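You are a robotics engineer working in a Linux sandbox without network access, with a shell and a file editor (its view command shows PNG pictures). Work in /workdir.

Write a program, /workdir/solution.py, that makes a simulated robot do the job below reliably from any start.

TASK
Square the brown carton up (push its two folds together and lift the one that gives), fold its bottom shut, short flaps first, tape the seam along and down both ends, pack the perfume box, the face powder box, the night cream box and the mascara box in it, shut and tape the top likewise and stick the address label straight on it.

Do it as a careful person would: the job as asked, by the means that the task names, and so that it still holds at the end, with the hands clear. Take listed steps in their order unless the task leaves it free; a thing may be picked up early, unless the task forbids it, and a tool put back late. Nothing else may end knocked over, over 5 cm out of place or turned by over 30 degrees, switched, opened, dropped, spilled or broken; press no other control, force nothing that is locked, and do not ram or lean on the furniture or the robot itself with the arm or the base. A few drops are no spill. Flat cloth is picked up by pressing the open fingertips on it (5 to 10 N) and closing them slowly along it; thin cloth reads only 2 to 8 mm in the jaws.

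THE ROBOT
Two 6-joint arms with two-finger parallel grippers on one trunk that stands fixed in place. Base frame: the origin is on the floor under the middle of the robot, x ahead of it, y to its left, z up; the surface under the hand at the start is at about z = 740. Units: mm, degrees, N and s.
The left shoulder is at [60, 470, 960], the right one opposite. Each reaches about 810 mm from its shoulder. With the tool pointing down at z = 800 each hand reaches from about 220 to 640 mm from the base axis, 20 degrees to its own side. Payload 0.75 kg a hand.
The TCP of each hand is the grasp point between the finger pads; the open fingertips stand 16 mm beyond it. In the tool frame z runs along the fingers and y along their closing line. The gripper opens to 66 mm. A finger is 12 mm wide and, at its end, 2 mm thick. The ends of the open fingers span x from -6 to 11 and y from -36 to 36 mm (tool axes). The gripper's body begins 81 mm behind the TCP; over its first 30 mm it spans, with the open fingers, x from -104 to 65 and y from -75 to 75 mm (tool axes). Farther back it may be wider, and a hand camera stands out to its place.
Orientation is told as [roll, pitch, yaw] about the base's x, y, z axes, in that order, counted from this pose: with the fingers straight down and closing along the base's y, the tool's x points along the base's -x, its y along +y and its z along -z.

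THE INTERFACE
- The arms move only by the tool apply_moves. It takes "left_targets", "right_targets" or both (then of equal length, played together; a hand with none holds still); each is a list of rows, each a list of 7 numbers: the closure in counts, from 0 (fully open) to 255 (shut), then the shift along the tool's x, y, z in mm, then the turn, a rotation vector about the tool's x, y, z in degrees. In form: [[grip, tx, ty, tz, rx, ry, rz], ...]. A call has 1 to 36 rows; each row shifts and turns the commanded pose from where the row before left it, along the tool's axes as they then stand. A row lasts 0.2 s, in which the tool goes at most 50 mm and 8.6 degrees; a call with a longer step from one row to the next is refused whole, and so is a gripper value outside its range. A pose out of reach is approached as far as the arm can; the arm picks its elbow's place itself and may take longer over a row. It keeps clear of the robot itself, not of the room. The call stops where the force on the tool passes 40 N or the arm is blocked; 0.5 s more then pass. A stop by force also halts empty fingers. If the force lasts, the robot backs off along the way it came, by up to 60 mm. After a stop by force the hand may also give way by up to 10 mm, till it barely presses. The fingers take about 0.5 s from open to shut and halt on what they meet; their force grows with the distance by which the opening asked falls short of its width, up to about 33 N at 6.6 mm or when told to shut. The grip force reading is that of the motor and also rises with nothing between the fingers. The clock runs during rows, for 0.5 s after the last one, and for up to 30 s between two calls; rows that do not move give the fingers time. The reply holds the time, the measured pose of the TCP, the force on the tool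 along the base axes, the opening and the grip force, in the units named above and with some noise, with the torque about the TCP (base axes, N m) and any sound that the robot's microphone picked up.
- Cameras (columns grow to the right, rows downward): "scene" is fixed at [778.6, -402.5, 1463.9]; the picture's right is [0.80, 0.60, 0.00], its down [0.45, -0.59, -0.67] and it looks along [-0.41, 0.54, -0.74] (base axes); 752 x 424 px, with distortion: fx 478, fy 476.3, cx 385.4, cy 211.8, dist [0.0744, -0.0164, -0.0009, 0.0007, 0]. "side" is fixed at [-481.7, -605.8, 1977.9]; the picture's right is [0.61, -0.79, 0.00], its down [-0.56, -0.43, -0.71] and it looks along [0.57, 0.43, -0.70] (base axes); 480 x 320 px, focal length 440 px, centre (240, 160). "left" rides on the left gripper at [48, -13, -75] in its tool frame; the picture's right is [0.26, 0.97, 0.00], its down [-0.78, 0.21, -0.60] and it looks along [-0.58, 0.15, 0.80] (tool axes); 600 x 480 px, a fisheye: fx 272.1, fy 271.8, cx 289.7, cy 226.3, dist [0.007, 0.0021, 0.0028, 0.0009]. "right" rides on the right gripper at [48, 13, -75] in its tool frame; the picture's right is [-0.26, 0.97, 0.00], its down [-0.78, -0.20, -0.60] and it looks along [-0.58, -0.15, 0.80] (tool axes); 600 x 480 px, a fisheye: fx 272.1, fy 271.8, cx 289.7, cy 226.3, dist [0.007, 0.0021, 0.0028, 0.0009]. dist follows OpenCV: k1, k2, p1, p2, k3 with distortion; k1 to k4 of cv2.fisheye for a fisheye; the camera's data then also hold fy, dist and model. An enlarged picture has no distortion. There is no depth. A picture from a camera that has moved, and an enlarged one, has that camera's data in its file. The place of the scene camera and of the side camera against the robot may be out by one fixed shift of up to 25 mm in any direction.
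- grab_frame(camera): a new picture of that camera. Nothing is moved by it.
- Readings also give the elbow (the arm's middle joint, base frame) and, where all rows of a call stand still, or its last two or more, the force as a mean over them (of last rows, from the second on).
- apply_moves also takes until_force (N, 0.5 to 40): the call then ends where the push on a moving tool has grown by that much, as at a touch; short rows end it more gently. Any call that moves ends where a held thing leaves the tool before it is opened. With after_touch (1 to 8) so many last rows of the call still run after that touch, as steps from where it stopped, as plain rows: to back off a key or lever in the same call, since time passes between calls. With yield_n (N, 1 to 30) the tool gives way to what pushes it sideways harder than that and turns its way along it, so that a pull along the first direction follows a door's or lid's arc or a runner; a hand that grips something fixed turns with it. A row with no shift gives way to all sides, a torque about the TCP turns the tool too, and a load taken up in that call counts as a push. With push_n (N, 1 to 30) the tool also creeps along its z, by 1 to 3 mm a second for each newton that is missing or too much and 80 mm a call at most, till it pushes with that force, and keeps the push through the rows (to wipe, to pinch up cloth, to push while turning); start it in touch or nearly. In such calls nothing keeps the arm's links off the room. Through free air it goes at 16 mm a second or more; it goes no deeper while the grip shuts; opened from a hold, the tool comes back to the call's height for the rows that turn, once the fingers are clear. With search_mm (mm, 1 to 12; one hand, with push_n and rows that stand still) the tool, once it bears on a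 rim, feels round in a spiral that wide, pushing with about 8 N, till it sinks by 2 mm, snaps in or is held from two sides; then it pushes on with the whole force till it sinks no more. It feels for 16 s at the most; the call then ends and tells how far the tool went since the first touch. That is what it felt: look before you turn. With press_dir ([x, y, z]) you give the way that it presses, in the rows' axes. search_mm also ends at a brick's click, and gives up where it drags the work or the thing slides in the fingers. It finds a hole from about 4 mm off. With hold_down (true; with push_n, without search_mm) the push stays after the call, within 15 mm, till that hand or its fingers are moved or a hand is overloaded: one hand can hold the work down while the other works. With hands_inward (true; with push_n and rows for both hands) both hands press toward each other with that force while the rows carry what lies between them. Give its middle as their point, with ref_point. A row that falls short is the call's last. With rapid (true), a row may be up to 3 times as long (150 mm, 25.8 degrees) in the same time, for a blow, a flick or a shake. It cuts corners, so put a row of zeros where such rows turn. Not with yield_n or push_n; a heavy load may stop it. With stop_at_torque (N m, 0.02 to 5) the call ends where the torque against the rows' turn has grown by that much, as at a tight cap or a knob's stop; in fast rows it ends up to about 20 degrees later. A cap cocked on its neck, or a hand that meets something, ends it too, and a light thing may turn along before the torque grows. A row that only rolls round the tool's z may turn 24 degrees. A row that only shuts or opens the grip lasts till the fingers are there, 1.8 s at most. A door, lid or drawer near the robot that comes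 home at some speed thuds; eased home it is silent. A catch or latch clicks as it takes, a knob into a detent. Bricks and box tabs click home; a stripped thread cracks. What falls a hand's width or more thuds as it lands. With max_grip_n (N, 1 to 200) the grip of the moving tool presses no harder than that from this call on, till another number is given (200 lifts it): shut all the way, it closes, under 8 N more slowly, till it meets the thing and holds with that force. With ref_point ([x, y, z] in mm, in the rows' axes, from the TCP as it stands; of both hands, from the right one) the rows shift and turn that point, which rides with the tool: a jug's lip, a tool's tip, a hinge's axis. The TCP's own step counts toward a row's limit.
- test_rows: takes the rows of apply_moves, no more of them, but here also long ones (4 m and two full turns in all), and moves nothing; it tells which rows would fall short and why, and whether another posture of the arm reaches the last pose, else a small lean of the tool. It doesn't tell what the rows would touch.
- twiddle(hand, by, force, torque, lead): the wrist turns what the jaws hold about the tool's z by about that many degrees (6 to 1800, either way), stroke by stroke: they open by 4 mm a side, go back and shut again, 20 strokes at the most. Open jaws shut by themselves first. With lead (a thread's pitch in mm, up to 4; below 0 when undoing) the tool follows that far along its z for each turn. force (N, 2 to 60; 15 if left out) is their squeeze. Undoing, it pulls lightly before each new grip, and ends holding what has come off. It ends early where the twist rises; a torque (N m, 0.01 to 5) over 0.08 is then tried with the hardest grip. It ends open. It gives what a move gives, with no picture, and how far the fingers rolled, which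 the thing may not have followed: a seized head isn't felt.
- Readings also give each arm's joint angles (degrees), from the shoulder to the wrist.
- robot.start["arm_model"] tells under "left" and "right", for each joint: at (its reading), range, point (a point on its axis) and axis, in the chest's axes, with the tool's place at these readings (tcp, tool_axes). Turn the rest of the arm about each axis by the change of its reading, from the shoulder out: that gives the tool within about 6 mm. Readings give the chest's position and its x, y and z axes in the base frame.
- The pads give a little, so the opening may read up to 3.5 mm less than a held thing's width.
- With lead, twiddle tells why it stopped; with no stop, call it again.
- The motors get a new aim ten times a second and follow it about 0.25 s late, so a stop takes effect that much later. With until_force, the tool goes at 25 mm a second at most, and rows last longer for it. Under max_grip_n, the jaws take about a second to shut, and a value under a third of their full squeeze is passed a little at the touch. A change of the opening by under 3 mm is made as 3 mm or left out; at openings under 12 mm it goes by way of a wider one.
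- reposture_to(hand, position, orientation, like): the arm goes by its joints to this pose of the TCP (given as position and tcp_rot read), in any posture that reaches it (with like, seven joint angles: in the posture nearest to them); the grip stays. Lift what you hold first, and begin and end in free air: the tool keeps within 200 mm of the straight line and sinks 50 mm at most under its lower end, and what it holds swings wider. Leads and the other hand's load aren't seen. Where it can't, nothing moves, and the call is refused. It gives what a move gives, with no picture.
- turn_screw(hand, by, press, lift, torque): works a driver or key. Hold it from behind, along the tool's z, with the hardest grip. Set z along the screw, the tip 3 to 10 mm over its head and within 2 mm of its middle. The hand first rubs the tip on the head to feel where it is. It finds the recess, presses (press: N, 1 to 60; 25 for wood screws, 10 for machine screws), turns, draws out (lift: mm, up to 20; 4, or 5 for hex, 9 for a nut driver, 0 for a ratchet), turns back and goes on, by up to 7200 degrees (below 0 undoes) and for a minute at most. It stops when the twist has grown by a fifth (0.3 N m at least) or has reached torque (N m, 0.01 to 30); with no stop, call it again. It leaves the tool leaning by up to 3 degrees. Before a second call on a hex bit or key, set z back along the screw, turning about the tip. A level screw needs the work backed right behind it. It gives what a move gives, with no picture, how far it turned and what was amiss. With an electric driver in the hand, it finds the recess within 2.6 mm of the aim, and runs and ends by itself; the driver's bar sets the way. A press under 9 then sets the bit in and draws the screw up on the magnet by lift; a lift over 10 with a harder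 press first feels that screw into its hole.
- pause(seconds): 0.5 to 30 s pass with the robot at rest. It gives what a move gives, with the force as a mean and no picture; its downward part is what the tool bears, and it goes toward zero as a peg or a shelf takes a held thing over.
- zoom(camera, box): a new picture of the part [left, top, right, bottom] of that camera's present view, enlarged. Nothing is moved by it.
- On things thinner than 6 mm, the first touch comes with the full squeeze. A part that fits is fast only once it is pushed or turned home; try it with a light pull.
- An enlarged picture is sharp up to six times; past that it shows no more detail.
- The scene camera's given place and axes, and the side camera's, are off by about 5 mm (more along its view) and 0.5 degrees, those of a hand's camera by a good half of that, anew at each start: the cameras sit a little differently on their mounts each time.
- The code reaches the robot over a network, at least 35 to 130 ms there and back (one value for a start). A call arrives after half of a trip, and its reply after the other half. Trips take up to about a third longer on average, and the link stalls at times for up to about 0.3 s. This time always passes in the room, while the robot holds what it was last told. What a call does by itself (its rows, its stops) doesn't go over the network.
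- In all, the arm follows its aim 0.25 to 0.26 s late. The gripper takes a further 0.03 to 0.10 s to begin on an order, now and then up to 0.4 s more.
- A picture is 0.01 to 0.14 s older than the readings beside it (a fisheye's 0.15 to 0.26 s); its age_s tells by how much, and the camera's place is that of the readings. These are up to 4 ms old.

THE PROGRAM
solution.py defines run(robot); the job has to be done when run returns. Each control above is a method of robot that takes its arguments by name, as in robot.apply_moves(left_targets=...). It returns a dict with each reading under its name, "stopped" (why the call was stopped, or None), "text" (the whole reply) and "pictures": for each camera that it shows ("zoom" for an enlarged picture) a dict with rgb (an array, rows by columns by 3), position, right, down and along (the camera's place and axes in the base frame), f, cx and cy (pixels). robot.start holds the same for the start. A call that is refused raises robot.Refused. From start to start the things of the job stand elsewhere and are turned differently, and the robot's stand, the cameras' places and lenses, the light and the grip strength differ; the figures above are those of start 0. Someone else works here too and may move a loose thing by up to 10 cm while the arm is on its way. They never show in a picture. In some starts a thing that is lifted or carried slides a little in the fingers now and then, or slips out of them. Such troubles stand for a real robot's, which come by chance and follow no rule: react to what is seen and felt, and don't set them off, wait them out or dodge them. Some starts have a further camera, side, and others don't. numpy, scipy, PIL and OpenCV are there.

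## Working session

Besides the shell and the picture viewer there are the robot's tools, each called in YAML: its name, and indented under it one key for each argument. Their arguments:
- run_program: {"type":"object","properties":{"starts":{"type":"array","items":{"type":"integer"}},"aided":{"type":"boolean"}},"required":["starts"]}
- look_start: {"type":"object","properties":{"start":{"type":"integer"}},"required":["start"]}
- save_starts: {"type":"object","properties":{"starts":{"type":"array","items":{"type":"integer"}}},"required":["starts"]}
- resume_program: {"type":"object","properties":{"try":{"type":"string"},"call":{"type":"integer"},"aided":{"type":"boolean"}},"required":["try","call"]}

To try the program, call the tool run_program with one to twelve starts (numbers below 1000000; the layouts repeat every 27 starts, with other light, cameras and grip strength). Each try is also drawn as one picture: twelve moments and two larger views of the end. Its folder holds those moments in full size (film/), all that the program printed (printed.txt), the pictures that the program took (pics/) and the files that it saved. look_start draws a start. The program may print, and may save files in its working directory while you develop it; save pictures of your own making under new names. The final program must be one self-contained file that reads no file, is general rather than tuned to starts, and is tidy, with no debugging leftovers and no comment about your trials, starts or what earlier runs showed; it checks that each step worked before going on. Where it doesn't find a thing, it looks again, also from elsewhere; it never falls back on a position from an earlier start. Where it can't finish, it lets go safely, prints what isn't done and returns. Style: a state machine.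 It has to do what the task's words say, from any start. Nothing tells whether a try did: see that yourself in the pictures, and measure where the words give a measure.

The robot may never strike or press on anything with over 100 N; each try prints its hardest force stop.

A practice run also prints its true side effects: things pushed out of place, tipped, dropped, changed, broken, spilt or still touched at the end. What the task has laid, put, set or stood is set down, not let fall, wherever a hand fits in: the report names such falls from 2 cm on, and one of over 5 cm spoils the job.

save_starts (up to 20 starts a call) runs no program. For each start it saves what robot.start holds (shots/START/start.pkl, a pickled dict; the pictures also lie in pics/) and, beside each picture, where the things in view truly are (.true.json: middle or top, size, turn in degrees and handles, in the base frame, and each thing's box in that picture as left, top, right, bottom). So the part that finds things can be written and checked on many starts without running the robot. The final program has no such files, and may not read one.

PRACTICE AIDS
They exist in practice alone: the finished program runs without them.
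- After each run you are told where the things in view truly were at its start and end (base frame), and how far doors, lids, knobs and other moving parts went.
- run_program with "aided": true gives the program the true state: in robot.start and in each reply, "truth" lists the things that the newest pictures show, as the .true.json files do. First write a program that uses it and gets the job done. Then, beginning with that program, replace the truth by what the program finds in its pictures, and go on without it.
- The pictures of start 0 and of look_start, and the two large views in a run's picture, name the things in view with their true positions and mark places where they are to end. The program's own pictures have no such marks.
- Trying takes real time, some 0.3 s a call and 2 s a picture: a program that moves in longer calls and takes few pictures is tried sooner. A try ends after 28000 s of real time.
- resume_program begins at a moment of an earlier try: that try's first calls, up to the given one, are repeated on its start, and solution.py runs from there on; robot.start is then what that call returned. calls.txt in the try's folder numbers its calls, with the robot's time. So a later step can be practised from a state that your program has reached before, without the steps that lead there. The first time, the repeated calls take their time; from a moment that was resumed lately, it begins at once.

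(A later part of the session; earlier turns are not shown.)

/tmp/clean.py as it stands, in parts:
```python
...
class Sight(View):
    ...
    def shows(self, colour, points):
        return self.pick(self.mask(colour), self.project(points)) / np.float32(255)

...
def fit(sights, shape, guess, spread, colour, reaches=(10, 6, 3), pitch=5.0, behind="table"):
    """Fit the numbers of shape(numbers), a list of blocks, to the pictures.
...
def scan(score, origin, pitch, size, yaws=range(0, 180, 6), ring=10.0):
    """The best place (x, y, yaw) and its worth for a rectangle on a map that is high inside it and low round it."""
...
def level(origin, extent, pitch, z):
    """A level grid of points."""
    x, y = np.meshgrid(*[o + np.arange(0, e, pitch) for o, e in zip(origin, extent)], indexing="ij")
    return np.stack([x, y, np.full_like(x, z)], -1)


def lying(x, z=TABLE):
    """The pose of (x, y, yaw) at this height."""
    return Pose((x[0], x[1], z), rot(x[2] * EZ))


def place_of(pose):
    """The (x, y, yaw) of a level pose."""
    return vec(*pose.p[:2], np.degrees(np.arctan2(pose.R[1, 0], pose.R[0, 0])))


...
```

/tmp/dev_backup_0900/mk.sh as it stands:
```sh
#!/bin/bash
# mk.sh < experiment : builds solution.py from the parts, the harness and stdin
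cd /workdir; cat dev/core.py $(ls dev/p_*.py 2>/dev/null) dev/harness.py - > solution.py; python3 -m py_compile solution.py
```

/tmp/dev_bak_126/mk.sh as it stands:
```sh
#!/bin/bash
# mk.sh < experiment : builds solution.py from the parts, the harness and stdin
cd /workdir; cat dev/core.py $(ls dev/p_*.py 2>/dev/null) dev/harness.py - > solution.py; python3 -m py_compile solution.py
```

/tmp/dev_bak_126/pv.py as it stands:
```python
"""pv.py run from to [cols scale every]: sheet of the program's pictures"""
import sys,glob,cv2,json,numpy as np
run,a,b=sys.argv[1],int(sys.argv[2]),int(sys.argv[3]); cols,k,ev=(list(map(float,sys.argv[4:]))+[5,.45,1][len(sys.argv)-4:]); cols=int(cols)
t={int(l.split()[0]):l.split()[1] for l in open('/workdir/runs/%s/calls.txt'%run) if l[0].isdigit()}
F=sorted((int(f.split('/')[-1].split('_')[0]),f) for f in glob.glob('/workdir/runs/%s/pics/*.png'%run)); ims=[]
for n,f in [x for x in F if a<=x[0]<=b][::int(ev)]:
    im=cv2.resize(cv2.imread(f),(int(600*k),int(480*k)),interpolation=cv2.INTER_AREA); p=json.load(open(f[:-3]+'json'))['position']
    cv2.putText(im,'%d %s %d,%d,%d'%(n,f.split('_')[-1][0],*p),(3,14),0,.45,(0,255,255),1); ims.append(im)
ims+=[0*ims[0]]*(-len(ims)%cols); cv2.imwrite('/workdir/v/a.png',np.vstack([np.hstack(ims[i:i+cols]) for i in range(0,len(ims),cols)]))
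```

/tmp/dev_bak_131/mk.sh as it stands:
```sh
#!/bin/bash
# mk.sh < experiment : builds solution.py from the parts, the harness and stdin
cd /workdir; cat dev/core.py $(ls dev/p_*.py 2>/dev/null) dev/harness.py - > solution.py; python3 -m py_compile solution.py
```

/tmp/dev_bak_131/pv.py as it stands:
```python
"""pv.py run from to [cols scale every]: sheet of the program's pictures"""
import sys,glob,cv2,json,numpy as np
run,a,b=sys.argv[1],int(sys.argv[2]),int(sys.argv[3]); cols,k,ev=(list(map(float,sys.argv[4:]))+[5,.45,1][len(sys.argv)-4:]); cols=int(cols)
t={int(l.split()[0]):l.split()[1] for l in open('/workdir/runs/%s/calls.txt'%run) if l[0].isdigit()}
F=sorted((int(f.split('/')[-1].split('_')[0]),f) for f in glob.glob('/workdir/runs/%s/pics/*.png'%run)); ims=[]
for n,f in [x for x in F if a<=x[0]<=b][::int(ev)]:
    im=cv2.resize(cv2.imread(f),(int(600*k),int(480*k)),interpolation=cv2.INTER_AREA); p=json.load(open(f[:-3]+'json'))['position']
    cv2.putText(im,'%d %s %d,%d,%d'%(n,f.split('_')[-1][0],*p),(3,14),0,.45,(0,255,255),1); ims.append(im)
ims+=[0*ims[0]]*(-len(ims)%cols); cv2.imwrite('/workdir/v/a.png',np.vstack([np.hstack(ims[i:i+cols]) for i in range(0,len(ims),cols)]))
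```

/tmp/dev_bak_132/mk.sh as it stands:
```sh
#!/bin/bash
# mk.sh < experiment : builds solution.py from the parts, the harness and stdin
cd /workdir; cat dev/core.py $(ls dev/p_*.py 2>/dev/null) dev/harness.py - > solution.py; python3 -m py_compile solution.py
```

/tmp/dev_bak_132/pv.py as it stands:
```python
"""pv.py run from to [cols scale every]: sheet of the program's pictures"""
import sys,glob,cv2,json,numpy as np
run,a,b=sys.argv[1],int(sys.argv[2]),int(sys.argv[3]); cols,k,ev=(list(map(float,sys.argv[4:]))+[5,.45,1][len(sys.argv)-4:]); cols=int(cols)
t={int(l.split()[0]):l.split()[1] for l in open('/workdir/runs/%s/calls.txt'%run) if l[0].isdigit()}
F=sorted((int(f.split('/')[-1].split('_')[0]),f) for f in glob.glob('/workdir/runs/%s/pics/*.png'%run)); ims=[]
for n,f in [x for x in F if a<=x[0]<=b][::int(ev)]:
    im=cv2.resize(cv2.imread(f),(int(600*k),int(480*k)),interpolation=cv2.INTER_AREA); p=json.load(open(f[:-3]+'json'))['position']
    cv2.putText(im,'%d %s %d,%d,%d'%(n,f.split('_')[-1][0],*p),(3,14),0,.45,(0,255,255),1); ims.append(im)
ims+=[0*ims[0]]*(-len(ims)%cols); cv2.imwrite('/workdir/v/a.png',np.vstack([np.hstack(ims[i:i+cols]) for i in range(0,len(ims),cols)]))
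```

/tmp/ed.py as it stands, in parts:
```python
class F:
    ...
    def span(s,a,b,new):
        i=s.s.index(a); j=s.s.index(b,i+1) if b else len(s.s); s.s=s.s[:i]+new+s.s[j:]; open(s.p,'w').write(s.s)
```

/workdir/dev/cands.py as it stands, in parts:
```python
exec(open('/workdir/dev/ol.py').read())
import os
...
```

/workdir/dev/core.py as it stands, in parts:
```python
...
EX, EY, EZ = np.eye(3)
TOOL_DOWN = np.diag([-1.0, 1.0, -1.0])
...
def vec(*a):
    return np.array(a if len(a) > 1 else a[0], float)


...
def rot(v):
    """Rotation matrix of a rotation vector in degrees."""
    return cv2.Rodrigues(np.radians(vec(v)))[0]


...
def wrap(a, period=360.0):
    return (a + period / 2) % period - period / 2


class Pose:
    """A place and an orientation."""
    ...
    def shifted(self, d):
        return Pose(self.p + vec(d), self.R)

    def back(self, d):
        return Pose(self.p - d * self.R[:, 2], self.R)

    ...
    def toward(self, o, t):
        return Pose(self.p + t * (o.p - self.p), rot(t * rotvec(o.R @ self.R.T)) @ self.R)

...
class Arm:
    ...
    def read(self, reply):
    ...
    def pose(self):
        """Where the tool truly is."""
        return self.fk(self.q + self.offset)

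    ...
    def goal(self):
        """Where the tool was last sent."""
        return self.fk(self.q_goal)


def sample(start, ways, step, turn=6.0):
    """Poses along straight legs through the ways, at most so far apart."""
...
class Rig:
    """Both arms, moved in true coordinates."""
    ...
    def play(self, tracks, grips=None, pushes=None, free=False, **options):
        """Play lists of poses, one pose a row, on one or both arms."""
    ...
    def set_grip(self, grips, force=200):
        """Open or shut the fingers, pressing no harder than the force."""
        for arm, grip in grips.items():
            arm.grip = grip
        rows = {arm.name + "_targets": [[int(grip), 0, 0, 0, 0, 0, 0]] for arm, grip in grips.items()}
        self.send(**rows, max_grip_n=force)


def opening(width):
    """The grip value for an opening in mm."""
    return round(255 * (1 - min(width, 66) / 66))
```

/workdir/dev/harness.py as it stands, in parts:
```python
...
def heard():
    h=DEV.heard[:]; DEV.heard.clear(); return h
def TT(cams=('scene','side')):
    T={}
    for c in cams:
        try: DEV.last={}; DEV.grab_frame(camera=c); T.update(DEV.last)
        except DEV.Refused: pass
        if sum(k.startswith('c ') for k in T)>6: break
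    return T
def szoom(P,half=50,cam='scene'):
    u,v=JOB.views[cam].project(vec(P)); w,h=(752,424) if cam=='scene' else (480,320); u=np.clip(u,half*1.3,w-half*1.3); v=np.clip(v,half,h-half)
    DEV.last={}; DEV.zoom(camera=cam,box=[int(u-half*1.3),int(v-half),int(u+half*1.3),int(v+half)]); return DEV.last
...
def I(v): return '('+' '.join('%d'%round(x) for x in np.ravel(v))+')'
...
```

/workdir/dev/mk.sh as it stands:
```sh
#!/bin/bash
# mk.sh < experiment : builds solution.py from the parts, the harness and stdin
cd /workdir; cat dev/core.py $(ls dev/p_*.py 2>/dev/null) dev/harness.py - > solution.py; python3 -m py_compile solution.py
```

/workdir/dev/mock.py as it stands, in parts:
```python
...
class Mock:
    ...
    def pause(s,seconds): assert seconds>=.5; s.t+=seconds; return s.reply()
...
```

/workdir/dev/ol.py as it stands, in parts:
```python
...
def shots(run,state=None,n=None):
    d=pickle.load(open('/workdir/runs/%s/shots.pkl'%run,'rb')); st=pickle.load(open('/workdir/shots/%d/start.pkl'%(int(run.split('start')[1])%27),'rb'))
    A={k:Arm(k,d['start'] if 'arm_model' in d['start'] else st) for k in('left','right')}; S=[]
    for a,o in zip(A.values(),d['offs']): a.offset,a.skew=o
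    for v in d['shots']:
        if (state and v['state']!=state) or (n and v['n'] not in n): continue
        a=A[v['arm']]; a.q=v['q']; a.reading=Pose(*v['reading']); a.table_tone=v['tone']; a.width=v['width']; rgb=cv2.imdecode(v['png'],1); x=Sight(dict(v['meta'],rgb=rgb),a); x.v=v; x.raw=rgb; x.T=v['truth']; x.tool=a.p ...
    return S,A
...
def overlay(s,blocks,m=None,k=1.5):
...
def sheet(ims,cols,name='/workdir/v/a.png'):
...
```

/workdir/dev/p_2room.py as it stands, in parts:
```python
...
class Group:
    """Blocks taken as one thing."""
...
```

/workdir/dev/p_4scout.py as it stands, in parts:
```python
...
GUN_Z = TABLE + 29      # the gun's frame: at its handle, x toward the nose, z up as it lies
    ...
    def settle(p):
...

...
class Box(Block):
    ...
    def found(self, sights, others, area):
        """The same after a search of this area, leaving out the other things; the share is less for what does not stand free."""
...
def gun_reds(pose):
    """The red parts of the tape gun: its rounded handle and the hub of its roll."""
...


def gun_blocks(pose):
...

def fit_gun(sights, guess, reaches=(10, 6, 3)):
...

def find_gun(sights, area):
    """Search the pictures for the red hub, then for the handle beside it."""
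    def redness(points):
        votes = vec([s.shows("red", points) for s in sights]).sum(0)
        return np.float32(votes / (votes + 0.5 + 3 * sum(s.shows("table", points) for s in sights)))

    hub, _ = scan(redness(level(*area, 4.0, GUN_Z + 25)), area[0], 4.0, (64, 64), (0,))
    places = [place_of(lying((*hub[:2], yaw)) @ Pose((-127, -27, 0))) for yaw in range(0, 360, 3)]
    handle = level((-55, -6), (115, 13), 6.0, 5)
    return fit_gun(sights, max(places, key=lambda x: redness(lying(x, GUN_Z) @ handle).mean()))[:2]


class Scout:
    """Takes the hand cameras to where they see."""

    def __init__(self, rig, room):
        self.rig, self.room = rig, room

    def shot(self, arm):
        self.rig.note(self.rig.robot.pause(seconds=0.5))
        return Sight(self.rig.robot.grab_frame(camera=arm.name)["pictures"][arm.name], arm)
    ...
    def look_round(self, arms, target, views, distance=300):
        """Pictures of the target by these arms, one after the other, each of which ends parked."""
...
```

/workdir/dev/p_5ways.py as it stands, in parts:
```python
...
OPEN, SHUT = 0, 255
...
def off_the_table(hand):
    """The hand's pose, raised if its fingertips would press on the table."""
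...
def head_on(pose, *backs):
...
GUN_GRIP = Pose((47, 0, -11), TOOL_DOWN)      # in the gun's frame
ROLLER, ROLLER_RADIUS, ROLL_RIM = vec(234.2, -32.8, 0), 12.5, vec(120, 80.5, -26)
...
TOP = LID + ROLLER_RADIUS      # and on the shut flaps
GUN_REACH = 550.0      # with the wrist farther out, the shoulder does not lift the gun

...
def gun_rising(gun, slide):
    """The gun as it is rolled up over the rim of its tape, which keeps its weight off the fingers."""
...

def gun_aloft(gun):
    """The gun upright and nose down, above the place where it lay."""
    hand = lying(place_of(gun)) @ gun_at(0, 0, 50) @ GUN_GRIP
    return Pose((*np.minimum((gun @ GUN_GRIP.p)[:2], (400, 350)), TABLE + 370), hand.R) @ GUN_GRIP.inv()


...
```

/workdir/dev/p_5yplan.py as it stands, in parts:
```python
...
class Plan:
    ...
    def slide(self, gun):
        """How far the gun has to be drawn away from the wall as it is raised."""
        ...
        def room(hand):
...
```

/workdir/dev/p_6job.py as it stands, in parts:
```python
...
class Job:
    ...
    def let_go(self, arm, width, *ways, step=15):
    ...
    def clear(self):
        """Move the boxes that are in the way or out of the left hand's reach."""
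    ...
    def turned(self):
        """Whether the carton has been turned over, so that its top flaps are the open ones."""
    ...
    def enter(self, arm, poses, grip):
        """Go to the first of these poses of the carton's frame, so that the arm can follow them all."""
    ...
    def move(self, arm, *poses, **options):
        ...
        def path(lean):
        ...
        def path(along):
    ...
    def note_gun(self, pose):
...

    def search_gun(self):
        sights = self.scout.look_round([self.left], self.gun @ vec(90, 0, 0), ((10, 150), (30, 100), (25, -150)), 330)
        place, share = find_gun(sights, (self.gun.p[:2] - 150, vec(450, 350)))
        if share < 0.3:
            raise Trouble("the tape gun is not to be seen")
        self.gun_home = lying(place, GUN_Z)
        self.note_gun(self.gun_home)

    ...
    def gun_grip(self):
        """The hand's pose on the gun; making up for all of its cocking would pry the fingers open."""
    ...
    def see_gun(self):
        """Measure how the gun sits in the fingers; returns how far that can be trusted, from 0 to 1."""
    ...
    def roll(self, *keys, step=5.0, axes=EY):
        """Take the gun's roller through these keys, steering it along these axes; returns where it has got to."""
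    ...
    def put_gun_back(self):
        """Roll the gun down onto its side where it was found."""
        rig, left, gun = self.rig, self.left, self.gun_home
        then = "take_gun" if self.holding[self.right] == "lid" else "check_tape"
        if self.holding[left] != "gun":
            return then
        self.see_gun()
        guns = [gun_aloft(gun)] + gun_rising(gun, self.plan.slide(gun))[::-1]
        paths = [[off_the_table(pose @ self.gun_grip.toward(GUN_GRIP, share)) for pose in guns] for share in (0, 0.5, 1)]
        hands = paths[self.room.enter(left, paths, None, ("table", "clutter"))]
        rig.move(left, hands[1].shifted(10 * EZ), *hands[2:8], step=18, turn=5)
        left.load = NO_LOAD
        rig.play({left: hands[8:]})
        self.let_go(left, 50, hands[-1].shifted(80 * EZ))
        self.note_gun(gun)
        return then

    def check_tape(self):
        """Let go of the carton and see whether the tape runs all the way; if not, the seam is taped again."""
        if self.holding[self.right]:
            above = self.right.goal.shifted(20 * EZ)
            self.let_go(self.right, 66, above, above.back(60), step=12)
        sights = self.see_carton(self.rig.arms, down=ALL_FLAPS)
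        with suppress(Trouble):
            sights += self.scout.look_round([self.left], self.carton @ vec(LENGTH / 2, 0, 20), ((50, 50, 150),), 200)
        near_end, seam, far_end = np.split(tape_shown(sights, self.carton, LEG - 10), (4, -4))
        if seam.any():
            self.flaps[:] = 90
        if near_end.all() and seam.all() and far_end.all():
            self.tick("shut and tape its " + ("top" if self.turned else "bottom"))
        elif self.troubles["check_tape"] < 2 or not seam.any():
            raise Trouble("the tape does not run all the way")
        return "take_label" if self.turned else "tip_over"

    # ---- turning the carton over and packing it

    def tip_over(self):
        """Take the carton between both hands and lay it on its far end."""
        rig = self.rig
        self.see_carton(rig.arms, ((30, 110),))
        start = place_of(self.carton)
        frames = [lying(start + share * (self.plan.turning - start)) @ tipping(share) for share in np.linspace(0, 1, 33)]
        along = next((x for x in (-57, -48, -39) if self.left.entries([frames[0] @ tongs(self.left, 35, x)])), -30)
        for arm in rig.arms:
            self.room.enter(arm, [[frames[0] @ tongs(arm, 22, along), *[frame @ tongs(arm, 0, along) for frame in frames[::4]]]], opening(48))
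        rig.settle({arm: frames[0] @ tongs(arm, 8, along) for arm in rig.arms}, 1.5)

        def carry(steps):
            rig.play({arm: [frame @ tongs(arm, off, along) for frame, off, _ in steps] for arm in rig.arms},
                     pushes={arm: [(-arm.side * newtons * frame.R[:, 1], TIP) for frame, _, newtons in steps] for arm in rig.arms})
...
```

View /workdir/v/a.png

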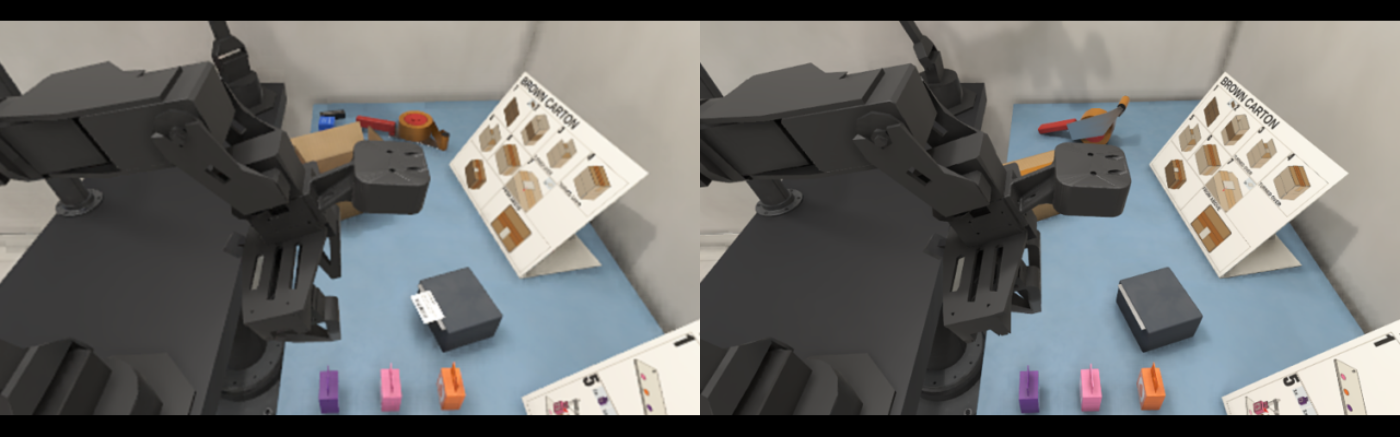

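```bash
cd /workdir && cat > /tmp/e.py <<'E'
import sys; sys.path.insert(0,'/workdir/dev'); from ed import F
f=F('p_4scout.py')
f.span('''def find_gun(sights, area):''','''class Scout:''','''def redness(sights, points):
    votes = vec([s.shows("red", points) for s in sights]).sum(0)
    return np.float32(votes / (votes + 0.5 + 3 * sum(s.shows("table", points) for s in sights)))


def find_gun(sights, area):
    """Search the pictures for the red hub, then for the handle beside it."""
    hub, _ = scan(redness(sights, level(*area, 4.0, GUN_Z + 25)), area[0], 4.0, (64, 64), (0,))
    places = [place_of(lying((*hub[:2], yaw)) @ Pose((-127, -27, 0))) for yaw in range(0, 360, 3)]
    handle = level((-55, -6), (115, 13), 6.0, 5)
    return fit_gun(sights, max(places, key=lambda x: redness(sights, lying(x, GUN_Z) @ handle).mean()))[:2]


def find_standing_gun(sights, area):
    """Search the pictures for the handle of a gun that stands on its roll."""
    stance = gun_standing(1)
    handle, _ = scan(redness(sights, level(*area, 4.0, GUN_Z + 8)), area[0], 4.0, (115, 28))
    guesses = [place_of(lying(handle + (0, 0, turn)) @ Pose(-stance.p)) for turn in (0, 180)]
    fits = [fit(sights, lambda x: gun_reds(lying(x, GUN_Z) @ stance)[:3], guess, (10, 10, 6), "red", (16, 10, 6, 3), 4.0, "not red")
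            for guess in guesses]
    return max(fits, key=lambda found: found[1])[:2]


''')
f=F('p_5ways.py')
f.rep('''def gun_aloft(gun):''','''def gun_standing(share):
    """The gun, from lying on its side to resting on its roll and the end of its handle."""
    return Pose().turned(-90 * share * EX, ROLL_RIM) @ Pose().turned(-21.6 * share * EZ, (127, 27, 0))


def gun_aloft(gun):''')
f=F('p_6job.py')
f.rep('''        then = "take_gun" if self.holding[self.right] == "lid" else "check_tape"
        if self.holding[left] != "gun":
            return then
''','''        if self.holding[left] != "gun":
            return "tidy_gun"
''')
f.rep('''        self.note_gun(gun)
        return then
''','''        self.note_gun(gun)
        return self.after_gun if fit_gun([self.scout.shot(left)], place_of(gun), (20, 10, 6, 3))[1] > 0.4 else "tidy_gun"

    @property
    def after_gun(self):
        return "take_gun" if self.holding[self.right] == "lid" else "check_tape"

    def tidy_gun(self):
        """Look for a gun that has slipped out of the hand, and lay it on its side in its place."""
        rig, left, home = self.rig, self.left, place_of(self.gun_home)
        self.troubles["tidy_gun"] += 1
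        if self.troubles["tidy_gun"] > 3:
            return self.after_gun
        sights, area = self.look_for_gun()
        lies, stands = find_gun(sights, area), find_standing_gun(sights, area)
        print("   tidy", lies, stands, home)  # DEV
        (place, share), up = (lies, 0) if lies[1] > 0.5 else (stands, 1)
        if share < 0.5:
            return "tidy_gun"
        self.room.blocks["gun"] = Group(gun_blocks(lying(place, GUN_Z) @ gun_standing(up)))
        off = vec(*(place - home)[:2], wrap(place[2] - home[2]))
        if not up and np.all(np.abs(off) < (25, 25, 10)):
            self.note_gun(lying(place, GUN_Z))
            return self.after_gun
        grip = Pose(47 * EX, rot(38 * up * EX) @ TOOL_DOWN)
        hands = [lying(home + t * off, GUN_Z) @ gun_standing(up * max(t, 0.12)) @ grip for t in np.linspace(1, 0, 30)]
        self.room.enter(left, [head_on(hands[0], 70) + hands[4::5]], opening(58), ("gun", "table"))
        rig.settle({left: hands[0].back(45)})
        rig.move(left, hands[0], step=8)
        rig.set_grip({left: SHUT})
        rig.play({left: hands})
        self.let_go(left, 44, hands[-1].back(80))
        self.note_gun(self.gun_home)
        return "tidy_gun"
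''')
f.rep('''    def search_gun(self):
        sights = self.scout.look_round([self.left], self.gun @ vec(90, 0, 0), ((10, 150), (30, 100), (25, -150)), 330)
        place, share = find_gun(sights, (self.gun.p[:2] - 150, vec(450, 350)))
''','''    def look_for_gun(self):
        """Pictures of where the gun lay last, and the area to search in them."""
        sights = self.scout.look_round([self.left], self.gun @ vec(90, 0, 0), ((10, 150), (30, 100), (25, -150)), 330)
        return sights, (self.gun.p[:2] - 170, vec(470, 370))

    def search_gun(self):
        place, share = find_gun(*self.look_for_gun())
''')
E
python3 /tmp/e.py; grep -n "^def wrap" -A3 dev/*.py; cat > /tmp/x1.txt <<'E'
END='check_tape'
def before(j): j.troubles.clear()
def after(j):
    t=TT().get('red tape gun'); print('  gun',t and (t['centre'],t['handles'],t['yaw'],t['tilt']),*heard())
_p=Rig.play
def p(self,tracks,*a,**k):
    L=self.left
    if JOB.state=='tidy_gun' and len(tracks.get(L,()))==30:
        for i in range(0,30,5):
            _p(self,{L:tracks[L][i:i+5]}); t=szoom(L.pose.p,60).get('red tape gun'); print('   ',i,L.width,I(L.pose.p-L.goal.p),t and (t['centre'],t['tilt']),*heard())
    else: _p(self,tracks,*a,**k)
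Rig.play=p
E
dev/mk.sh < /tmp/x1.txt
```

```text
dev/core.py:70:def wrap(a, period=360.0):
dev/core.py-71-    return (a + period / 2) % period - period / 2
dev/core.py-72-
dev/core.py-73-
--
dev/core_old.py:61:def wrap(a, period=360.0):
dev/core_old.py-62-    return (a + period / 2) % period - period / 2
dev/core_old.py-63-
dev/core_old.py-64-
```

resume_program:
  try: "132_start186"
  call: 1118
  aided: true

```text
start 186: the program ran to its end; ended at 1794 s after 0 calls; force stops 0; side effects: pc carton back top is still touched; pc gun is still touched; picture: runs/135_start186/film.png
truly, at the start (base frame, mm): perfume box middle [330.0, 302.0, 757.0], turned -179.0 degrees; brown carton inside top [448.0, 107.0, 813.0], turned -115.0 degrees; face powder box middle [401.0, -224.0, 752.0], turned -21.0 degrees; night cream box middle [552.0, 250.0, 758.0], turned -74.0 degrees; mascara box middle [350.0, -346.0, 751.0], turned -81.0 degrees; address label middle [532.0, -281.0, 815.0], turned -73.0 degrees; brown carton right bottom flap middle [340.0, -30.0, 744.0], turned to -0.0 degrees (shut 90.0, open 0.0); brown carton right wall middle [410.0, -63.0, 744.0], turned to 2.0 degrees (shut 90.0, open 0.0); brown carton back bottom flap middle [350.0, -1.0, 751.0], turned to 0.0 degrees (shut 90.0, open 0.0); brown carton back wall middle [423.0, -36.0, 751.0], turned to 178.0 degrees (shut 90.0, open 0.0); brown carton right top flap middle [480.0, -96.0, 744.0], turned to -0.0 degrees (shut 90.0, open 0.0); brown carton back top flap middle [497.0, -71.0, 751.0], turned to 0.0 degrees (shut 90.0, open 0.0); brown carton left bottom flap middle [426.0, 151.0, 748.0], turned to 0.0 degrees (shut 90.0, open 0.0); brown carton front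 bottom flap middle [410.0, 125.0, 742.0], turned to 0.0 degrees (shut 90.0, open 0.0); brown carton left wall middle [496.0, 118.0, 748.0], turned to 2.0 degrees (shut 90.0, open 0.0); brown carton front top flap middle [557.0, 55.0, 742.0], turned to 0.0 degrees (shut 90.0, open 0.0)
truly, at the end (base frame, mm): address label middle [532.0, -281.0, 815.0], turned -73.0 degrees; brown carton back top flap middle [395.0, 69.0, 833.0], turned to 90.2 degrees (shut 90.0, open 0.0); brown carton back wall middle [408.0, 36.0, 787.0], turned to 90.1 degrees (shut 90.0, open 0.0); red tape gun middle [486.0, 417.0, 832.0], turned -43.0 degrees; brown carton left top flap middle [321.0, 80.0, 829.0], turned to 89.9 degrees (shut 90.0, open 0.0); brown carton front top flap middle [370.0, 137.0, 833.0], turned to 90.2 degrees (shut 90.0, open 0.0); brown carton back bottom flap middle [395.0, 69.0, 742.0], turned to 90.0 degrees (shut 90.0, open 0.0); brown carton right wall middle [478.0, 139.0, 787.0], turned to 89.9 degrees (shut 90.0, open 0.0); brown carton left wall middle [287.0, 67.0, 787.0], turned to 89.9 degrees (shut 90.0, open 0.0); label feeder middle [592.0, -263.0, 777.0], turned -73.0 degrees; carton leaflet middle [817.0, 54.0, 873.0], turned -80.0 degrees
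truly, parts that move: brown carton right bottom flap turns from 90 (shut) to 0 (open) degrees: -0 at the start, -0 to -0 on the way, -0 at the end; brown carton right wall turns from 90 (shut) to 0 (open) degrees: 2 at the start, 2 to 89.9 on the way, 89.9 at the end; brown carton back bottom flap turns from 90 (shut) to 0 (open) degrees: 0 at the start, 0 to 90 on the way, 90 at the end; brown carton back wall turns from 90 (shut) to 0 (open) degrees: 178 at the start, 90.1 to 178 on the way, 90.1 at the end; brown carton right top flap turns from 90 (shut) to 0 (open) degrees: -0 at the start, -0 to -0 on the way, -0 at the end; brown carton back top flap turns from 90 (shut) to 0 (open) degrees: 0 at the start, 0 to 90.2 on the way, 90.2 at the end; brown carton left bottom flap turns from 90 (shut) to 0 (open) degrees: 0 at the start, 0 to 0 on the way, 0 at the end; brown carton front bottom flap turns from 90 (shut) to 0 (open) degrees: 0 at the start, 0 to 0 on the way, 0 at the end
restored (np.float64(94.66112155400778), '/workdir/runs/134_start186/snap_1224.key', 1224, 1868.7)
== end at check_tape (call 1224, 1869 s) 2 to do
---------------------------------------------------------------------------------------------------------------------------------------------------------------------------------------------------------------------------------------------------------------------------------------------------------------------------------------------------------------------------------------------------------------------------------------------------------------------------------------------------------------------------------------------------------------------------------------------------------------------------------------------------------------------------------------------------------------------------------------------------------------------------------------------------------------------------------------------------------------------------------------------------------------------------------------------------------------------------------------------------------------------------------------------------------------------------------------------------------------------------------------------------------------------------------------------------------------------------------------------------------------------------------------------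---------------------------------------------------------------------------------------------------------------------------------------------------------------------------------------------------------------------------------------------------------------------------------------------------------------------------------------------------------------------------------------------------------------------------------------------------------------------------------------------------------------------------------------------------------------------------------------------------------------------------------------------------------------------------------------------------------------------------------------------------------------------------------------------------------------------------------------------------------------------------------------
```

```bash
cd /workdir; grep -v "^---" runs/135_start186/printed.txt | cut -c1-200; python3 dev/pv.py 135_start186 0 9999 5 0.45
```

```text
restored (np.float64(94.66112155400778), '/workdir/runs/134_start186/snap_1224.key', 1224, 1868.7)
== end at check_tape (call 1224, 1869 s) 2 to doTraceback (most recent call last):
  File "/workdir/dev/pv.py", line 9, in <module>
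    ims+=[0*ims[0]]*(-len(ims)%cols); cv2.imwrite('/workdir/v/a.png',np.vstack([np.hstack(ims[i:i+cols]) for i in range(0,len(ims),cols)]))
            ~~~^^^
IndexError: list index out of range
```

```bash
cd /workdir && cat >> /tmp/x1.txt <<'E'
def before(self):
    self.troubles.clear()
    rig,left,gun=self.rig,self.left,self.gun_home
    self.see_gun()
    guns=[gun_aloft(gun)]+gun_rising(gun,self.plan.slide(gun))[::-1]
    paths=[[off_the_table(pose@self.gun_grip.toward(GUN_GRIP,share)) for pose in guns] for share in (0,.5,1)]
    hands=paths[self.room.enter(left,paths,None,("table","clutter"))]
    tr=sample(left.goal,[hands[1].shifted(10*EZ),*hands[2:8]],18,5)
    try: rig.play({left:tr[:15]})
    except Trouble: pass
    rig.set_grip({left:OPEN}); rig.robot.pause(seconds=2); self.state,self.again='back_off','put_gun_back'; after(self)
E
rm -f runs/13[345]_start186/snap_*; dev/mk.sh < /tmp/x1.txt
```

```text
(no output)
```

resume_program:
  try: "132_start186"
  call: 1108
  aided: true

```text
start 186: the program ran to its end; ended at 1842 s after 57 calls; force stops 0; side effects: pc carton back top is still touched; picture: runs/136_start186/film.png
truly, at the start (base frame, mm): perfume box middle [330.0, 302.0, 757.0], turned -179.0 degrees; brown carton inside top [448.0, 107.0, 813.0], turned -115.0 degrees; face powder box middle [401.0, -224.0, 752.0], turned -21.0 degrees; night cream box middle [552.0, 250.0, 758.0], turned -74.0 degrees; mascara box middle [350.0, -346.0, 751.0], turned -81.0 degrees; address label middle [532.0, -281.0, 815.0], turned -73.0 degrees; brown carton right bottom flap middle [340.0, -30.0, 744.0], turned to -0.0 degrees (shut 90.0, open 0.0); brown carton right wall middle [410.0, -63.0, 744.0], turned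 to 2.0 degrees (shut 90.0, open 0.0); brown carton back bottom flap middle [350.0, -1.0, 751.0], turned to 0.0 degrees (shut 90.0, open 0.0); brown carton back wall middle [423.0, -36.0, 751.0], turned to 178.0 degrees (shut 90.0, open 0.0); brown carton right top flap middle [480.0, -96.0, 744.0], turned to -0.0 degrees (shut 90.0, open 0.0); brown carton back top flap middle [497.0, -71.0, 751.0], turned to 0.0 degrees (shut 90.0, open 0.0); brown carton left bottom flap middle [426.0, 151.0, 748.0], turned to 0.0 degrees (shut 90.0, open 0.0); brown carton front bottom flap middle [410.0, 125.0, 742.0], turned to 0.0 degrees (shut 90.0, open 0.0); brown carton left wall middle [496.0, 118.0, 748.0], turned to 2.0 degrees (shut 90.0, open 0.0); brown carton front top flap middle [557.0, 55.0, 742.0], turned to 0.0 degrees (shut 90.0, open 0.0)
truly, at the end (base frame, mm): brown carton middle [357.0, 170.0, 787.0], turned 21.0 degrees; address label middle [532.0, -281.0, 815.0], turned -73.0 degrees; brown carton back top flap middle [395.0, 69.0, 833.0], turned to 90.1 degrees (shut 90.0, open 0.0); brown carton back wall middle [408.0, 36.0, 787.0], turned to 90.1 degrees (shut 90.0, open 0.0); brown carton right top flap middle [444.0, 127.0, 829.0], turned to 89.8 degrees (shut 90.0, open 0.0); brown carton left top flap middle [321.0, 80.0, 829.0], turned to 89.8 degrees (shut 90.0, open 0.0); brown carton front top flap middle [370.0, 137.0, 833.0], turned to 90.1 degrees (shut 90.0, open 0.0); brown carton back bottom flap middle [395.0, 69.0, 742.0], turned to 90.0 degrees (shut 90.0, open 0.0); brown carton right wall middle [478.0, 139.0, 787.0], turned to 89.9 degrees (shut 90.0, open 0.0); brown carton left wall middle [287.0, 67.0, 787.0], turned to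 89.9 degrees (shut 90.0, open 0.0); red tape gun middle [499.0, 373.0, 827.0], turned -20.0 degrees; label feeder middle [592.0, -263.0, 777.0], turned -73.0 degrees; carton leaflet middle [817.0, 54.0, 873.0], turned -80.0 degrees
truly, parts that move: brown carton right bottom flap turns from 90 (shut) to 0 (open) degrees: -0 at the start, -0 to -0 on the way, -0 at the end; brown carton right wall turns from 90 (shut) to 0 (open) degrees: 2 at the start, 2 to 89.9 on the way, 89.9 at the end; brown carton back bottom flap turns from 90 (shut) to 0 (open) degrees: 0 at the start, 0 to 90 on the way, 90 at the end; brown carton back wall turns from 90 (shut) to 0 (open) degrees: 178 at the start, 90.1 to 178 on the way, 90.1 at the end; brown carton right top flap turns from 90 (shut) to 0 (open) degrees: -0 at the start, -0 to 89.8 on the way, 89.8 at the end; brown carton back top flap turns from 90 (shut) to 0 (open) degrees: 0 at the start, 0 to 90.2 on the way, 90.1 at the end; brown carton left bottom flap turns from 90 (shut) to 0 (open) degrees: 0 at the start, 0 to 0 on the way, 0 at the end; brown carton front bottom flap turns from 90 (shut) to 0 (open) degrees: 0 at the start, 0 to 90 on the way, 90 at the end
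 tidy_gun (call 1151, 1827 s)
   tidy (array([421.1, 487. , -66.7]), np.float64(0.06004618937644342)) (array([557.1, 478.5, 155.1]), np.float64(0.13898305084745763)) [482.4 436.3 -21. ]
  gun ([499.0, 373.0, 827.0], [[453.0, 390.0, 908.0]], -20.0, 90)
== tidy_gun (call 1163, 1840 s)
  gun ([499.0, 373.0, 827.0], [[453.0, 390.0, 908.0]], -20.0, 90)
== end at check_tape (call 1165, 1842 s) 2 to do
---------------------------------------------------------------------------------------------------------------------------------------------------------------------------------------------------------------------------------------------------------------------------------------------------------------------------------------------------------------------------------------------------------------------------------------------------------------------------------------------------------------------------------------------------------------------------------------------------------------------------------------------------------------------------------------------------------------------------------------------------------------------------------------------------------------------------------------------------------------------------------------------------------------------------------------------------------------------------------------------------------------------------------------------------------------------------------------------------------------------------------------------------------------------------------------------------------------------------------------------------------------------------------------------------------------------------------------------------------------------------------------------------------------------------------------------------------------------------------------------------------------------------------------------------------------------------------------------------------------------------------------------------------------------------------------------------------------------------------------------------------------------------------------------------------------------------------------------------------------------------------------------------------------------------------------------------------------------------------------------------------------------------------------------------------------------------------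---------------------------------------------------------------------------------------------------
```

```bash
cd /workdir; grep -v "^---" runs/136_start186/printed.txt | cut -c1-200; python3 dev/pv.py 136_start186 0 9999 6 0.4
```

```text
restored (np.float64(57.2585011498762), '/workdir/runs/132_start186/snap_1108.key', 1108, 1775.8)
   enter left 0 [ -9.  16. 100.  81. 116. 107.] [  6.  42.  87.  -1.  56. -10.] 33
travel left the left arm is not where it was sent [ -0.7  23.2  92.3  88.1  95.7 106.4] [  7.7  25.   90.  101.   74.5  99.9]
  gun ([499.0, 373.0, 827.0], [[453.0, 390.0, 908.0]], -20.0, 90)
== back_off (call 1119, 1790 s)
  gun ([499.0, 373.0, 827.0], [[453.0, 390.0, 908.0]], -20.0, 90)
== put_gun_back (call 1123, 1794 s)
  gun ([499.0, 373.0, 827.0], [[453.0, 390.0, 908.0]], -20.0, 90)
== tidy_gun (call 1126, 1795 s)
   tidy (array([413.6, 489.8, -65.2]), np.float64(0.08695652173913043)) (array([557. , 479.3, 155.7]), np.float64(0.13804713804713806)) [482.4 436.3 -21. ]
  gun ([499.0, 373.0, 827.0], [[453.0, 390.0, 908.0]], -20.0, 90)
== tidy_gun (call 1139, 1813 s)
   tidy (array([421.5, 485.7, -66.6]), np.float64(0.06164383561643835)) (array([555.6, 479.1, 155.8]), np.float64(0.13993174061433447)) [482.4 436.3 -21. ]
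  gun ([499.0, 373.0, 827.0], [[453.0, 390.0, 908.0]], -20.0, 90)
== tidy_gun (call 1151, 1827 s)
   tidy (array([421.1, 487. , -66.7]), np.float64(0.06004618937644342)) (array([557.1, 478.5, 155.1]), np.float64(0.13898305084745763)) [482.4 436.3 -21. ]
  gun ([499.0, 373.0, 827.0], [[453.0, 390.0, 908.0]], -20.0, 90)
== tidy_gun (call 1163, 1840 s)
  gun ([499.0, 373.0, 827.0], [[453.0, 390.0, 908.0]], -20.0, 90)
== end at check_tape (call 1165, 1842 s) 2 to do
```

```bash
cd /workdir && cat > /tmp/e.py <<'E'
import sys; sys.path.insert(0,'/workdir/dev'); from ed import F
f=F('p_4scout.py')
f.span('''def find_standing_gun(sights, area):''','''class Scout:''','''def find_standing_gun(sights, area):
    """Search the pictures for the handle of a gun that stands on its roll: its place, the share that agrees and its pitch."""
    found = []
    for pitch in GUN_RESTS:
        stance = gun_standing(1, pitch)
        handle, _ = scan(redness(sights, level(*area, 4.0, GUN_Z + stance.p[2])), area[0], 4.0, (100, 28))
        for turn in (0, 180):
            guess = place_of(lying(handle + (0, 0, turn)) @ Pose(-stance.p))
            place, share, _ = fit(sights, lambda x: gun_reds(lying(x, GUN_Z) @ stance)[:3], guess, (20, 20, 12), "red",
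                                  (24, 16, 10, 6, 3), 4.0, "not red")
            found.append((place, share, pitch))
    return max(found, key=lambda one: one[1])


''')
f=F('p_5ways.py')
f.span('''def gun_standing(share):''','''def gun_aloft''','''def gun_standing(share, pitch):
    """The gun, from lying on its side to standing on its roll."""
    return Pose().turned(-90 * share * EX, ROLL_RIM) @ Pose().turned(share * pitch * EZ, (127, 27, 0))


''')
f.rep('''GUN_REACH = 550.0''','''GUN_RESTS = -21.6, 48.0      # standing on its roll, it leans on the end of its handle or on its nose
GUN_REACH = 550.0''')
f=F('p_6job.py')
f.rep('''        lies, stands = find_gun(sights, area), find_standing_gun(sights, area)
        print("   tidy", lies, stands, home)  # DEV
        (place, share), up = (lies, 0) if lies[1] > 0.5 else (stands, 1)
        if share < 0.5:
''','''        (place, share), pitch = find_gun(sights, area), 0.0
        up = float(share < 0.45)
        if up:
            place, share, pitch = find_standing_gun(sights, area)
        print("   tidy", place, share, pitch, home)  # DEV
        if share < 0.45:
''')
f.rep('gun_standing(up)))','gun_standing(up, pitch)))')
f.rep('gun_standing(up * max(t, 0.12))','gun_standing(up * max(t, 0.12), pitch)')
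f.rep("((10, 150), (30, 100), (25, -150)), 330)\n        return sights, (self","((10, 150), (30, 100), (25, -150)), 380)\n        return sights, (self")
E
python3 /tmp/e.py; cat > /tmp/g1.py <<'E'
exec(open('/workdir/dev/ol.py').read())
S,A=shots('136_start186','tidy_gun')
print([(s.v['n'],s.pose.p.round()) for s in S][:4])
S=[s for s in S if s.v['n']<1139]
area=(vec(482,436)-170,vec(470,370)); t=time.time()
r=find_standing_gun(S,area); print(r,time.time()-t, (lying(r[0],GUN_Z)@gun_standing(1,r[2])).p)
sheet([overlay(s,gun_reds(lying(r[0],GUN_Z)@gun_standing(1,r[2])),k=.8) for s in S],3)
E
python3 /tmp/g1.py
```

```text
[(1130, array([ 530.,  435., 1095.])), (1133, array([ 529.,  492., 1081.])), (1136, array([ 460.,  328., 1066.])), (1142, array([ 530.,  433., 1095.]))]
(array([363.6, 306.8, -21.2]), np.float64(0.7878787878787878), 48.0) 0.3475213050842285 [460.1 383.6 908.9]
```

View /workdir/v/a.png

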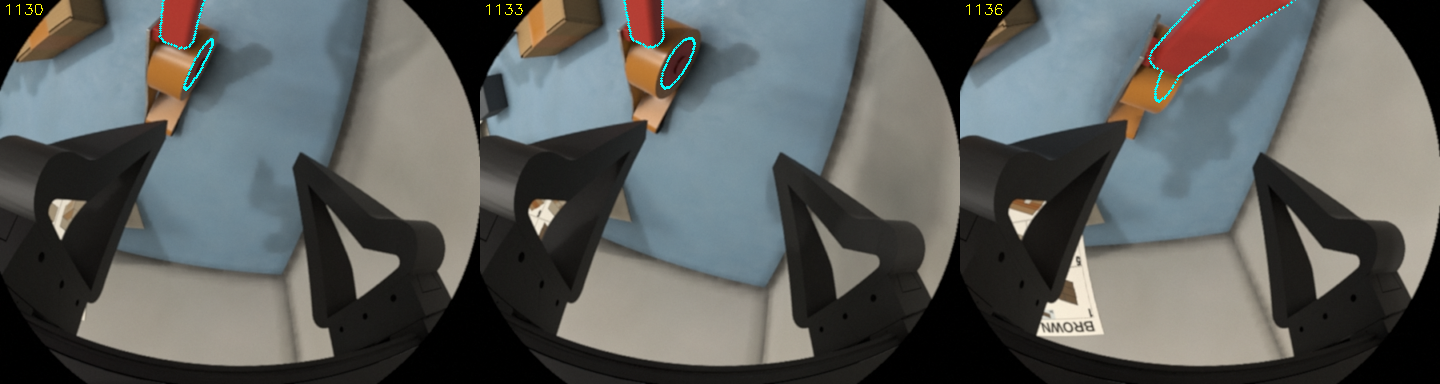

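```bash
cd /workdir && cat > /tmp/e.py <<'E'
import sys; sys.path.insert(0,'/workdir/dev'); from ed import F
f=F('p_6job.py')
f.span('''    def look_for_gun(self):''','''    def search_gun''','''    def look_for_gun(self, *middle):
        """Pictures round this point in the frame of the gun as it last lay, and the area to search in them."""
        sights = self.scout.look_round([self.left], self.gun @ vec(middle), ((10, 150), (30, 100), (25, -150)), 330)
        return sights, (self.gun.p[:2] - 170, vec(470, 370))

''')
f.rep("find_gun(*self.look_for_gun())","find_gun(*self.look_for_gun(90, 0, 0))")
f.rep("sights, area = self.look_for_gun()","sights, area = self.look_for_gun(10, -50, 60)")
f.span('''        grip = Pose(47 * EX, rot(38''','''        rig.settle({left: hands[0].back(45)})''','''        guns = [lying(home + t * off, GUN_Z) @ gun_standing(up * max(t, 0.08), pitch) for t in np.linspace(1, 0, 30)]
        paths = [[gun @ Pose(47 * EX, rot(up * lean * EX) @ TOOL_DOWN) for gun in guns] for lean in (0, 20, 38)]
        hands = paths[self.room.enter(left, [head_on(path[0], 70) + path[4::5] for path in paths], opening(54), ("gun",))]
''')
E
python3 /tmp/e.py; rm -f runs/136_start186/snap_*; dev/mk.sh < /tmp/x1.txt
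```

```text
(no output)
```

resume_program:
  try: "132_start186"
  call: 1108
  aided: true

```text
start 186: the program ran to its end; ended at 1829 s after 49 calls; force stops 0; side effects: pc carton back top is still touched; picture: runs/137_start186/film.png
truly, at the start (base frame, mm): perfume box middle [330.0, 302.0, 757.0], turned -179.0 degrees; brown carton inside top [448.0, 107.0, 813.0], turned -115.0 degrees; face powder box middle [401.0, -224.0, 752.0], turned -21.0 degrees; night cream box middle [552.0, 250.0, 758.0], turned -74.0 degrees; mascara box middle [350.0, -346.0, 751.0], turned -81.0 degrees; address label middle [532.0, -281.0, 815.0], turned -73.0 degrees; brown carton right bottom flap middle [340.0, -30.0, 744.0], turned to -0.0 degrees (shut 90.0, open 0.0); brown carton right wall middle [410.0, -63.0, 744.0], turned to 2.0 degrees (shut 90.0, open 0.0); brown carton back bottom flap middle [350.0, -1.0, 751.0], turned to 0.0 degrees (shut 90.0, open 0.0); brown carton back wall middle [423.0, -36.0, 751.0], turned to 178.0 degrees (shut 90.0, open 0.0); brown carton right top flap middle [480.0, -96.0, 744.0], turned to -0.0 degrees (shut 90.0, open 0.0); brown carton back top flap middle [497.0, -71.0, 751.0], turned to 0.0 degrees (shut 90.0, open 0.0); brown carton left bottom flap middle [426.0, 151.0, 748.0], turned to 0.0 degrees (shut 90.0, open 0.0); brown carton front bottom flap middle [410.0, 125.0, 742.0], turned to 0.0 degrees (shut 90.0, open 0.0); brown carton left wall middle [496.0, 118.0, 748.0], turned to 2.0 degrees (shut 90.0, open 0.0); brown carton front top flap middle [557.0, 55.0, 742.0], turned to 0.0 degrees (shut 90.0, open 0.0)
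truly, at the end (base frame, mm): brown carton middle [357.0, 170.0, 787.0], turned 21.0 degrees; address label middle [532.0, -281.0, 815.0], turned -73.0 degrees; brown carton back top flap middle [395.0, 69.0, 833.0], turned to 90.1 degrees (shut 90.0, open 0.0); brown carton back wall middle [408.0, 36.0, 787.0], turned to 90.1 degrees (shut 90.0, open 0.0); brown carton right top flap middle [444.0, 127.0, 829.0], turned to 89.8 degrees (shut 90.0, open 0.0); brown carton left top flap middle [321.0, 80.0, 829.0], turned to 89.8 degrees (shut 90.0, open 0.0); brown carton front top flap middle [370.0, 137.0, 833.0], turned to 90.1 degrees (shut 90.0, open 0.0); brown carton back bottom flap middle [395.0, 69.0, 742.0], turned to 90.0 degrees (shut 90.0, open 0.0); brown carton right wall middle [478.0, 139.0, 787.0], turned to 89.9 degrees (shut 90.0, open 0.0); brown carton left wall middle [287.0, 67.0, 787.0], turned to 89.9 degrees (shut 90.0, open 0.0); red tape gun middle [503.0, 370.0, 827.0], turned -18.0 degrees; label feeder middle [592.0, -263.0, 777.0], turned -73.0 degrees; carton leaflet middle [817.0, 54.0, 873.0], turned -80.0 degrees
truly, parts that move: brown carton right bottom flap turns from 90 (shut) to 0 (open) degrees: -0 at the start, -0 to -0 on the way, -0 at the end; brown carton right wall turns from 90 (shut) to 0 (open) degrees: 2 at the start, 2 to 89.9 on the way, 89.9 at the end; brown carton back bottom flap turns from 90 (shut) to 0 (open) degrees: 0 at the start, 0 to 90 on the way, 90 at the end; brown carton back wall turns from 90 (shut) to 0 (open) degrees: 178 at the start, 90.1 to 178 on the way, 90.1 at the end; brown carton right top flap turns from 90 (shut) to 0 (open) degrees: -0 at the start, -0 to 89.8 on the way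, 89.8 at the end; brown carton back top flap turns from 90 (shut) to 0 (open) degrees: 0 at the start, 0 to 90.2 on the way, 90.1 at the end; brown carton left bottom flap turns from 90 (shut) to 0 (open) degrees: 0 at the start, 0 to 0 on the way, 0 at the end; brown carton front bottom flap turns from 90 (shut) to 0 (open) degrees: 0 at the start, 0 to 0 on the way, 0 at the end
 68. 118.   8.] [  3.  39.  87.   8.  56. -18.] -19
tidy_gun: no room for the left hand
  gun ([503.0, 370.0, 827.0], [[456.0, 385.0, 908.0]], -18.0, 90)
== back_off (call 1153, 1826 s)
  gun ([503.0, 370.0, 827.0], [[456.0, 385.0, 908.0]], -18.0, 90)
== tidy_gun (call 1155, 1828 s)
  gun ([503.0, 370.0, 827.0], [[456.0, 385.0, 908.0]], -18.0, 90)
== end at check_tape (call 1157, 1829 s) 2 to do
--------------------------------------------------------------------------------------------------------------------------------------------------------------------------------------------------------------------------------------------------------------------------------------------------------------------------------------------------------------------------------------------------------------------------------------------------------------------------------------------------------------------------------------------------------------------------------------------------------------------------------------------------------------------------------------------------------------------------------------------------------------------------------------------------------------------------------------------------------------------------------------------------------------------------------------------------------------------------------------------------------------------------------------------------------------------------------------------------------------------------------------------------------------------------------------------------------------------------------------------------------------------------------------------------------------------------------------------------------------------------------------------------------------------------------------------------------------------------------------------------------------------------------------------------------------------------------------------------------------------------------------------------------------------------------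----------------------------------------------------------------------------------------------------------------------------------------------------------------------------------------------------------------------------------------------------------------------------------------------------------------------------------------------------------------------------------------------------------------------------------------------------------------------------------------------------
```

```bash
cd /workdir; grep -v "^---" runs/137_start186/printed.txt | cut -c1-200; rm -f runs/137_start186/snap_*
```

```text
restored (np.float64(57.2585011498762), '/workdir/runs/132_start186/snap_1108.key', 1108, 1775.8)
   enter left 0 [ -9.  16. 100.  81. 116. 107.] [  6.  42.  87.  -1.  56. -10.] 33
travel left the left arm is not where it was sent [ -0.8  23.3  92.4  88.3  95.8 106.2] [  7.7  25.   90.  101.   74.5  99.9]
  gun ([503.0, 370.0, 827.0], [[456.0, 385.0, 908.0]], -18.0, 90)
== back_off (call 1119, 1791 s)
  gun ([503.0, 370.0, 827.0], [[456.0, 385.0, 908.0]], -18.0, 90)
== put_gun_back (call 1123, 1794 s)
  gun ([503.0, 370.0, 827.0], [[456.0, 385.0, 908.0]], -18.0, 90)
== tidy_gun (call 1126, 1795 s)
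   tidy [372.1 295.9 -18. ] 0.8459016393442623 48.0 [482.4 436.3 -21. ]
   enter left 0 [-17.  63.  62.  68. 118.   8.] [  3.  39.  87.   8.  56. -18.] -20
tidy_gun: no room for the left hand
  gun ([503.0, 370.0, 827.0], [[456.0, 385.0, 908.0]], -18.0, 90)
== back_off (call 1139, 1813 s)
  gun ([503.0, 370.0, 827.0], [[456.0, 385.0, 908.0]], -18.0, 90)
== tidy_gun (call 1141, 1814 s)
   tidy [371.7 296.7 -18.4] 0.8478260869565217 48.0 [482.4 436.3 -21. ]
   enter left 0 [-17.  63.  61.  68. 118.   8.] [  3.  39.  87.   8.  56. -18.] -19
tidy_gun: no room for the left hand
  gun ([503.0, 370.0, 827.0], [[456.0, 385.0, 908.0]], -18.0, 90)
== back_off (call 1153, 1826 s)
  gun ([503.0, 370.0, 827.0], [[456.0, 385.0, 908.0]], -18.0, 90)
== tidy_gun (call 1155, 1828 s)
  gun ([503.0, 370.0, 827.0], [[456.0, 385.0, 908.0]], -18.0, 90)
== end at check_tape (call 1157, 1829 s) 2 to do
```

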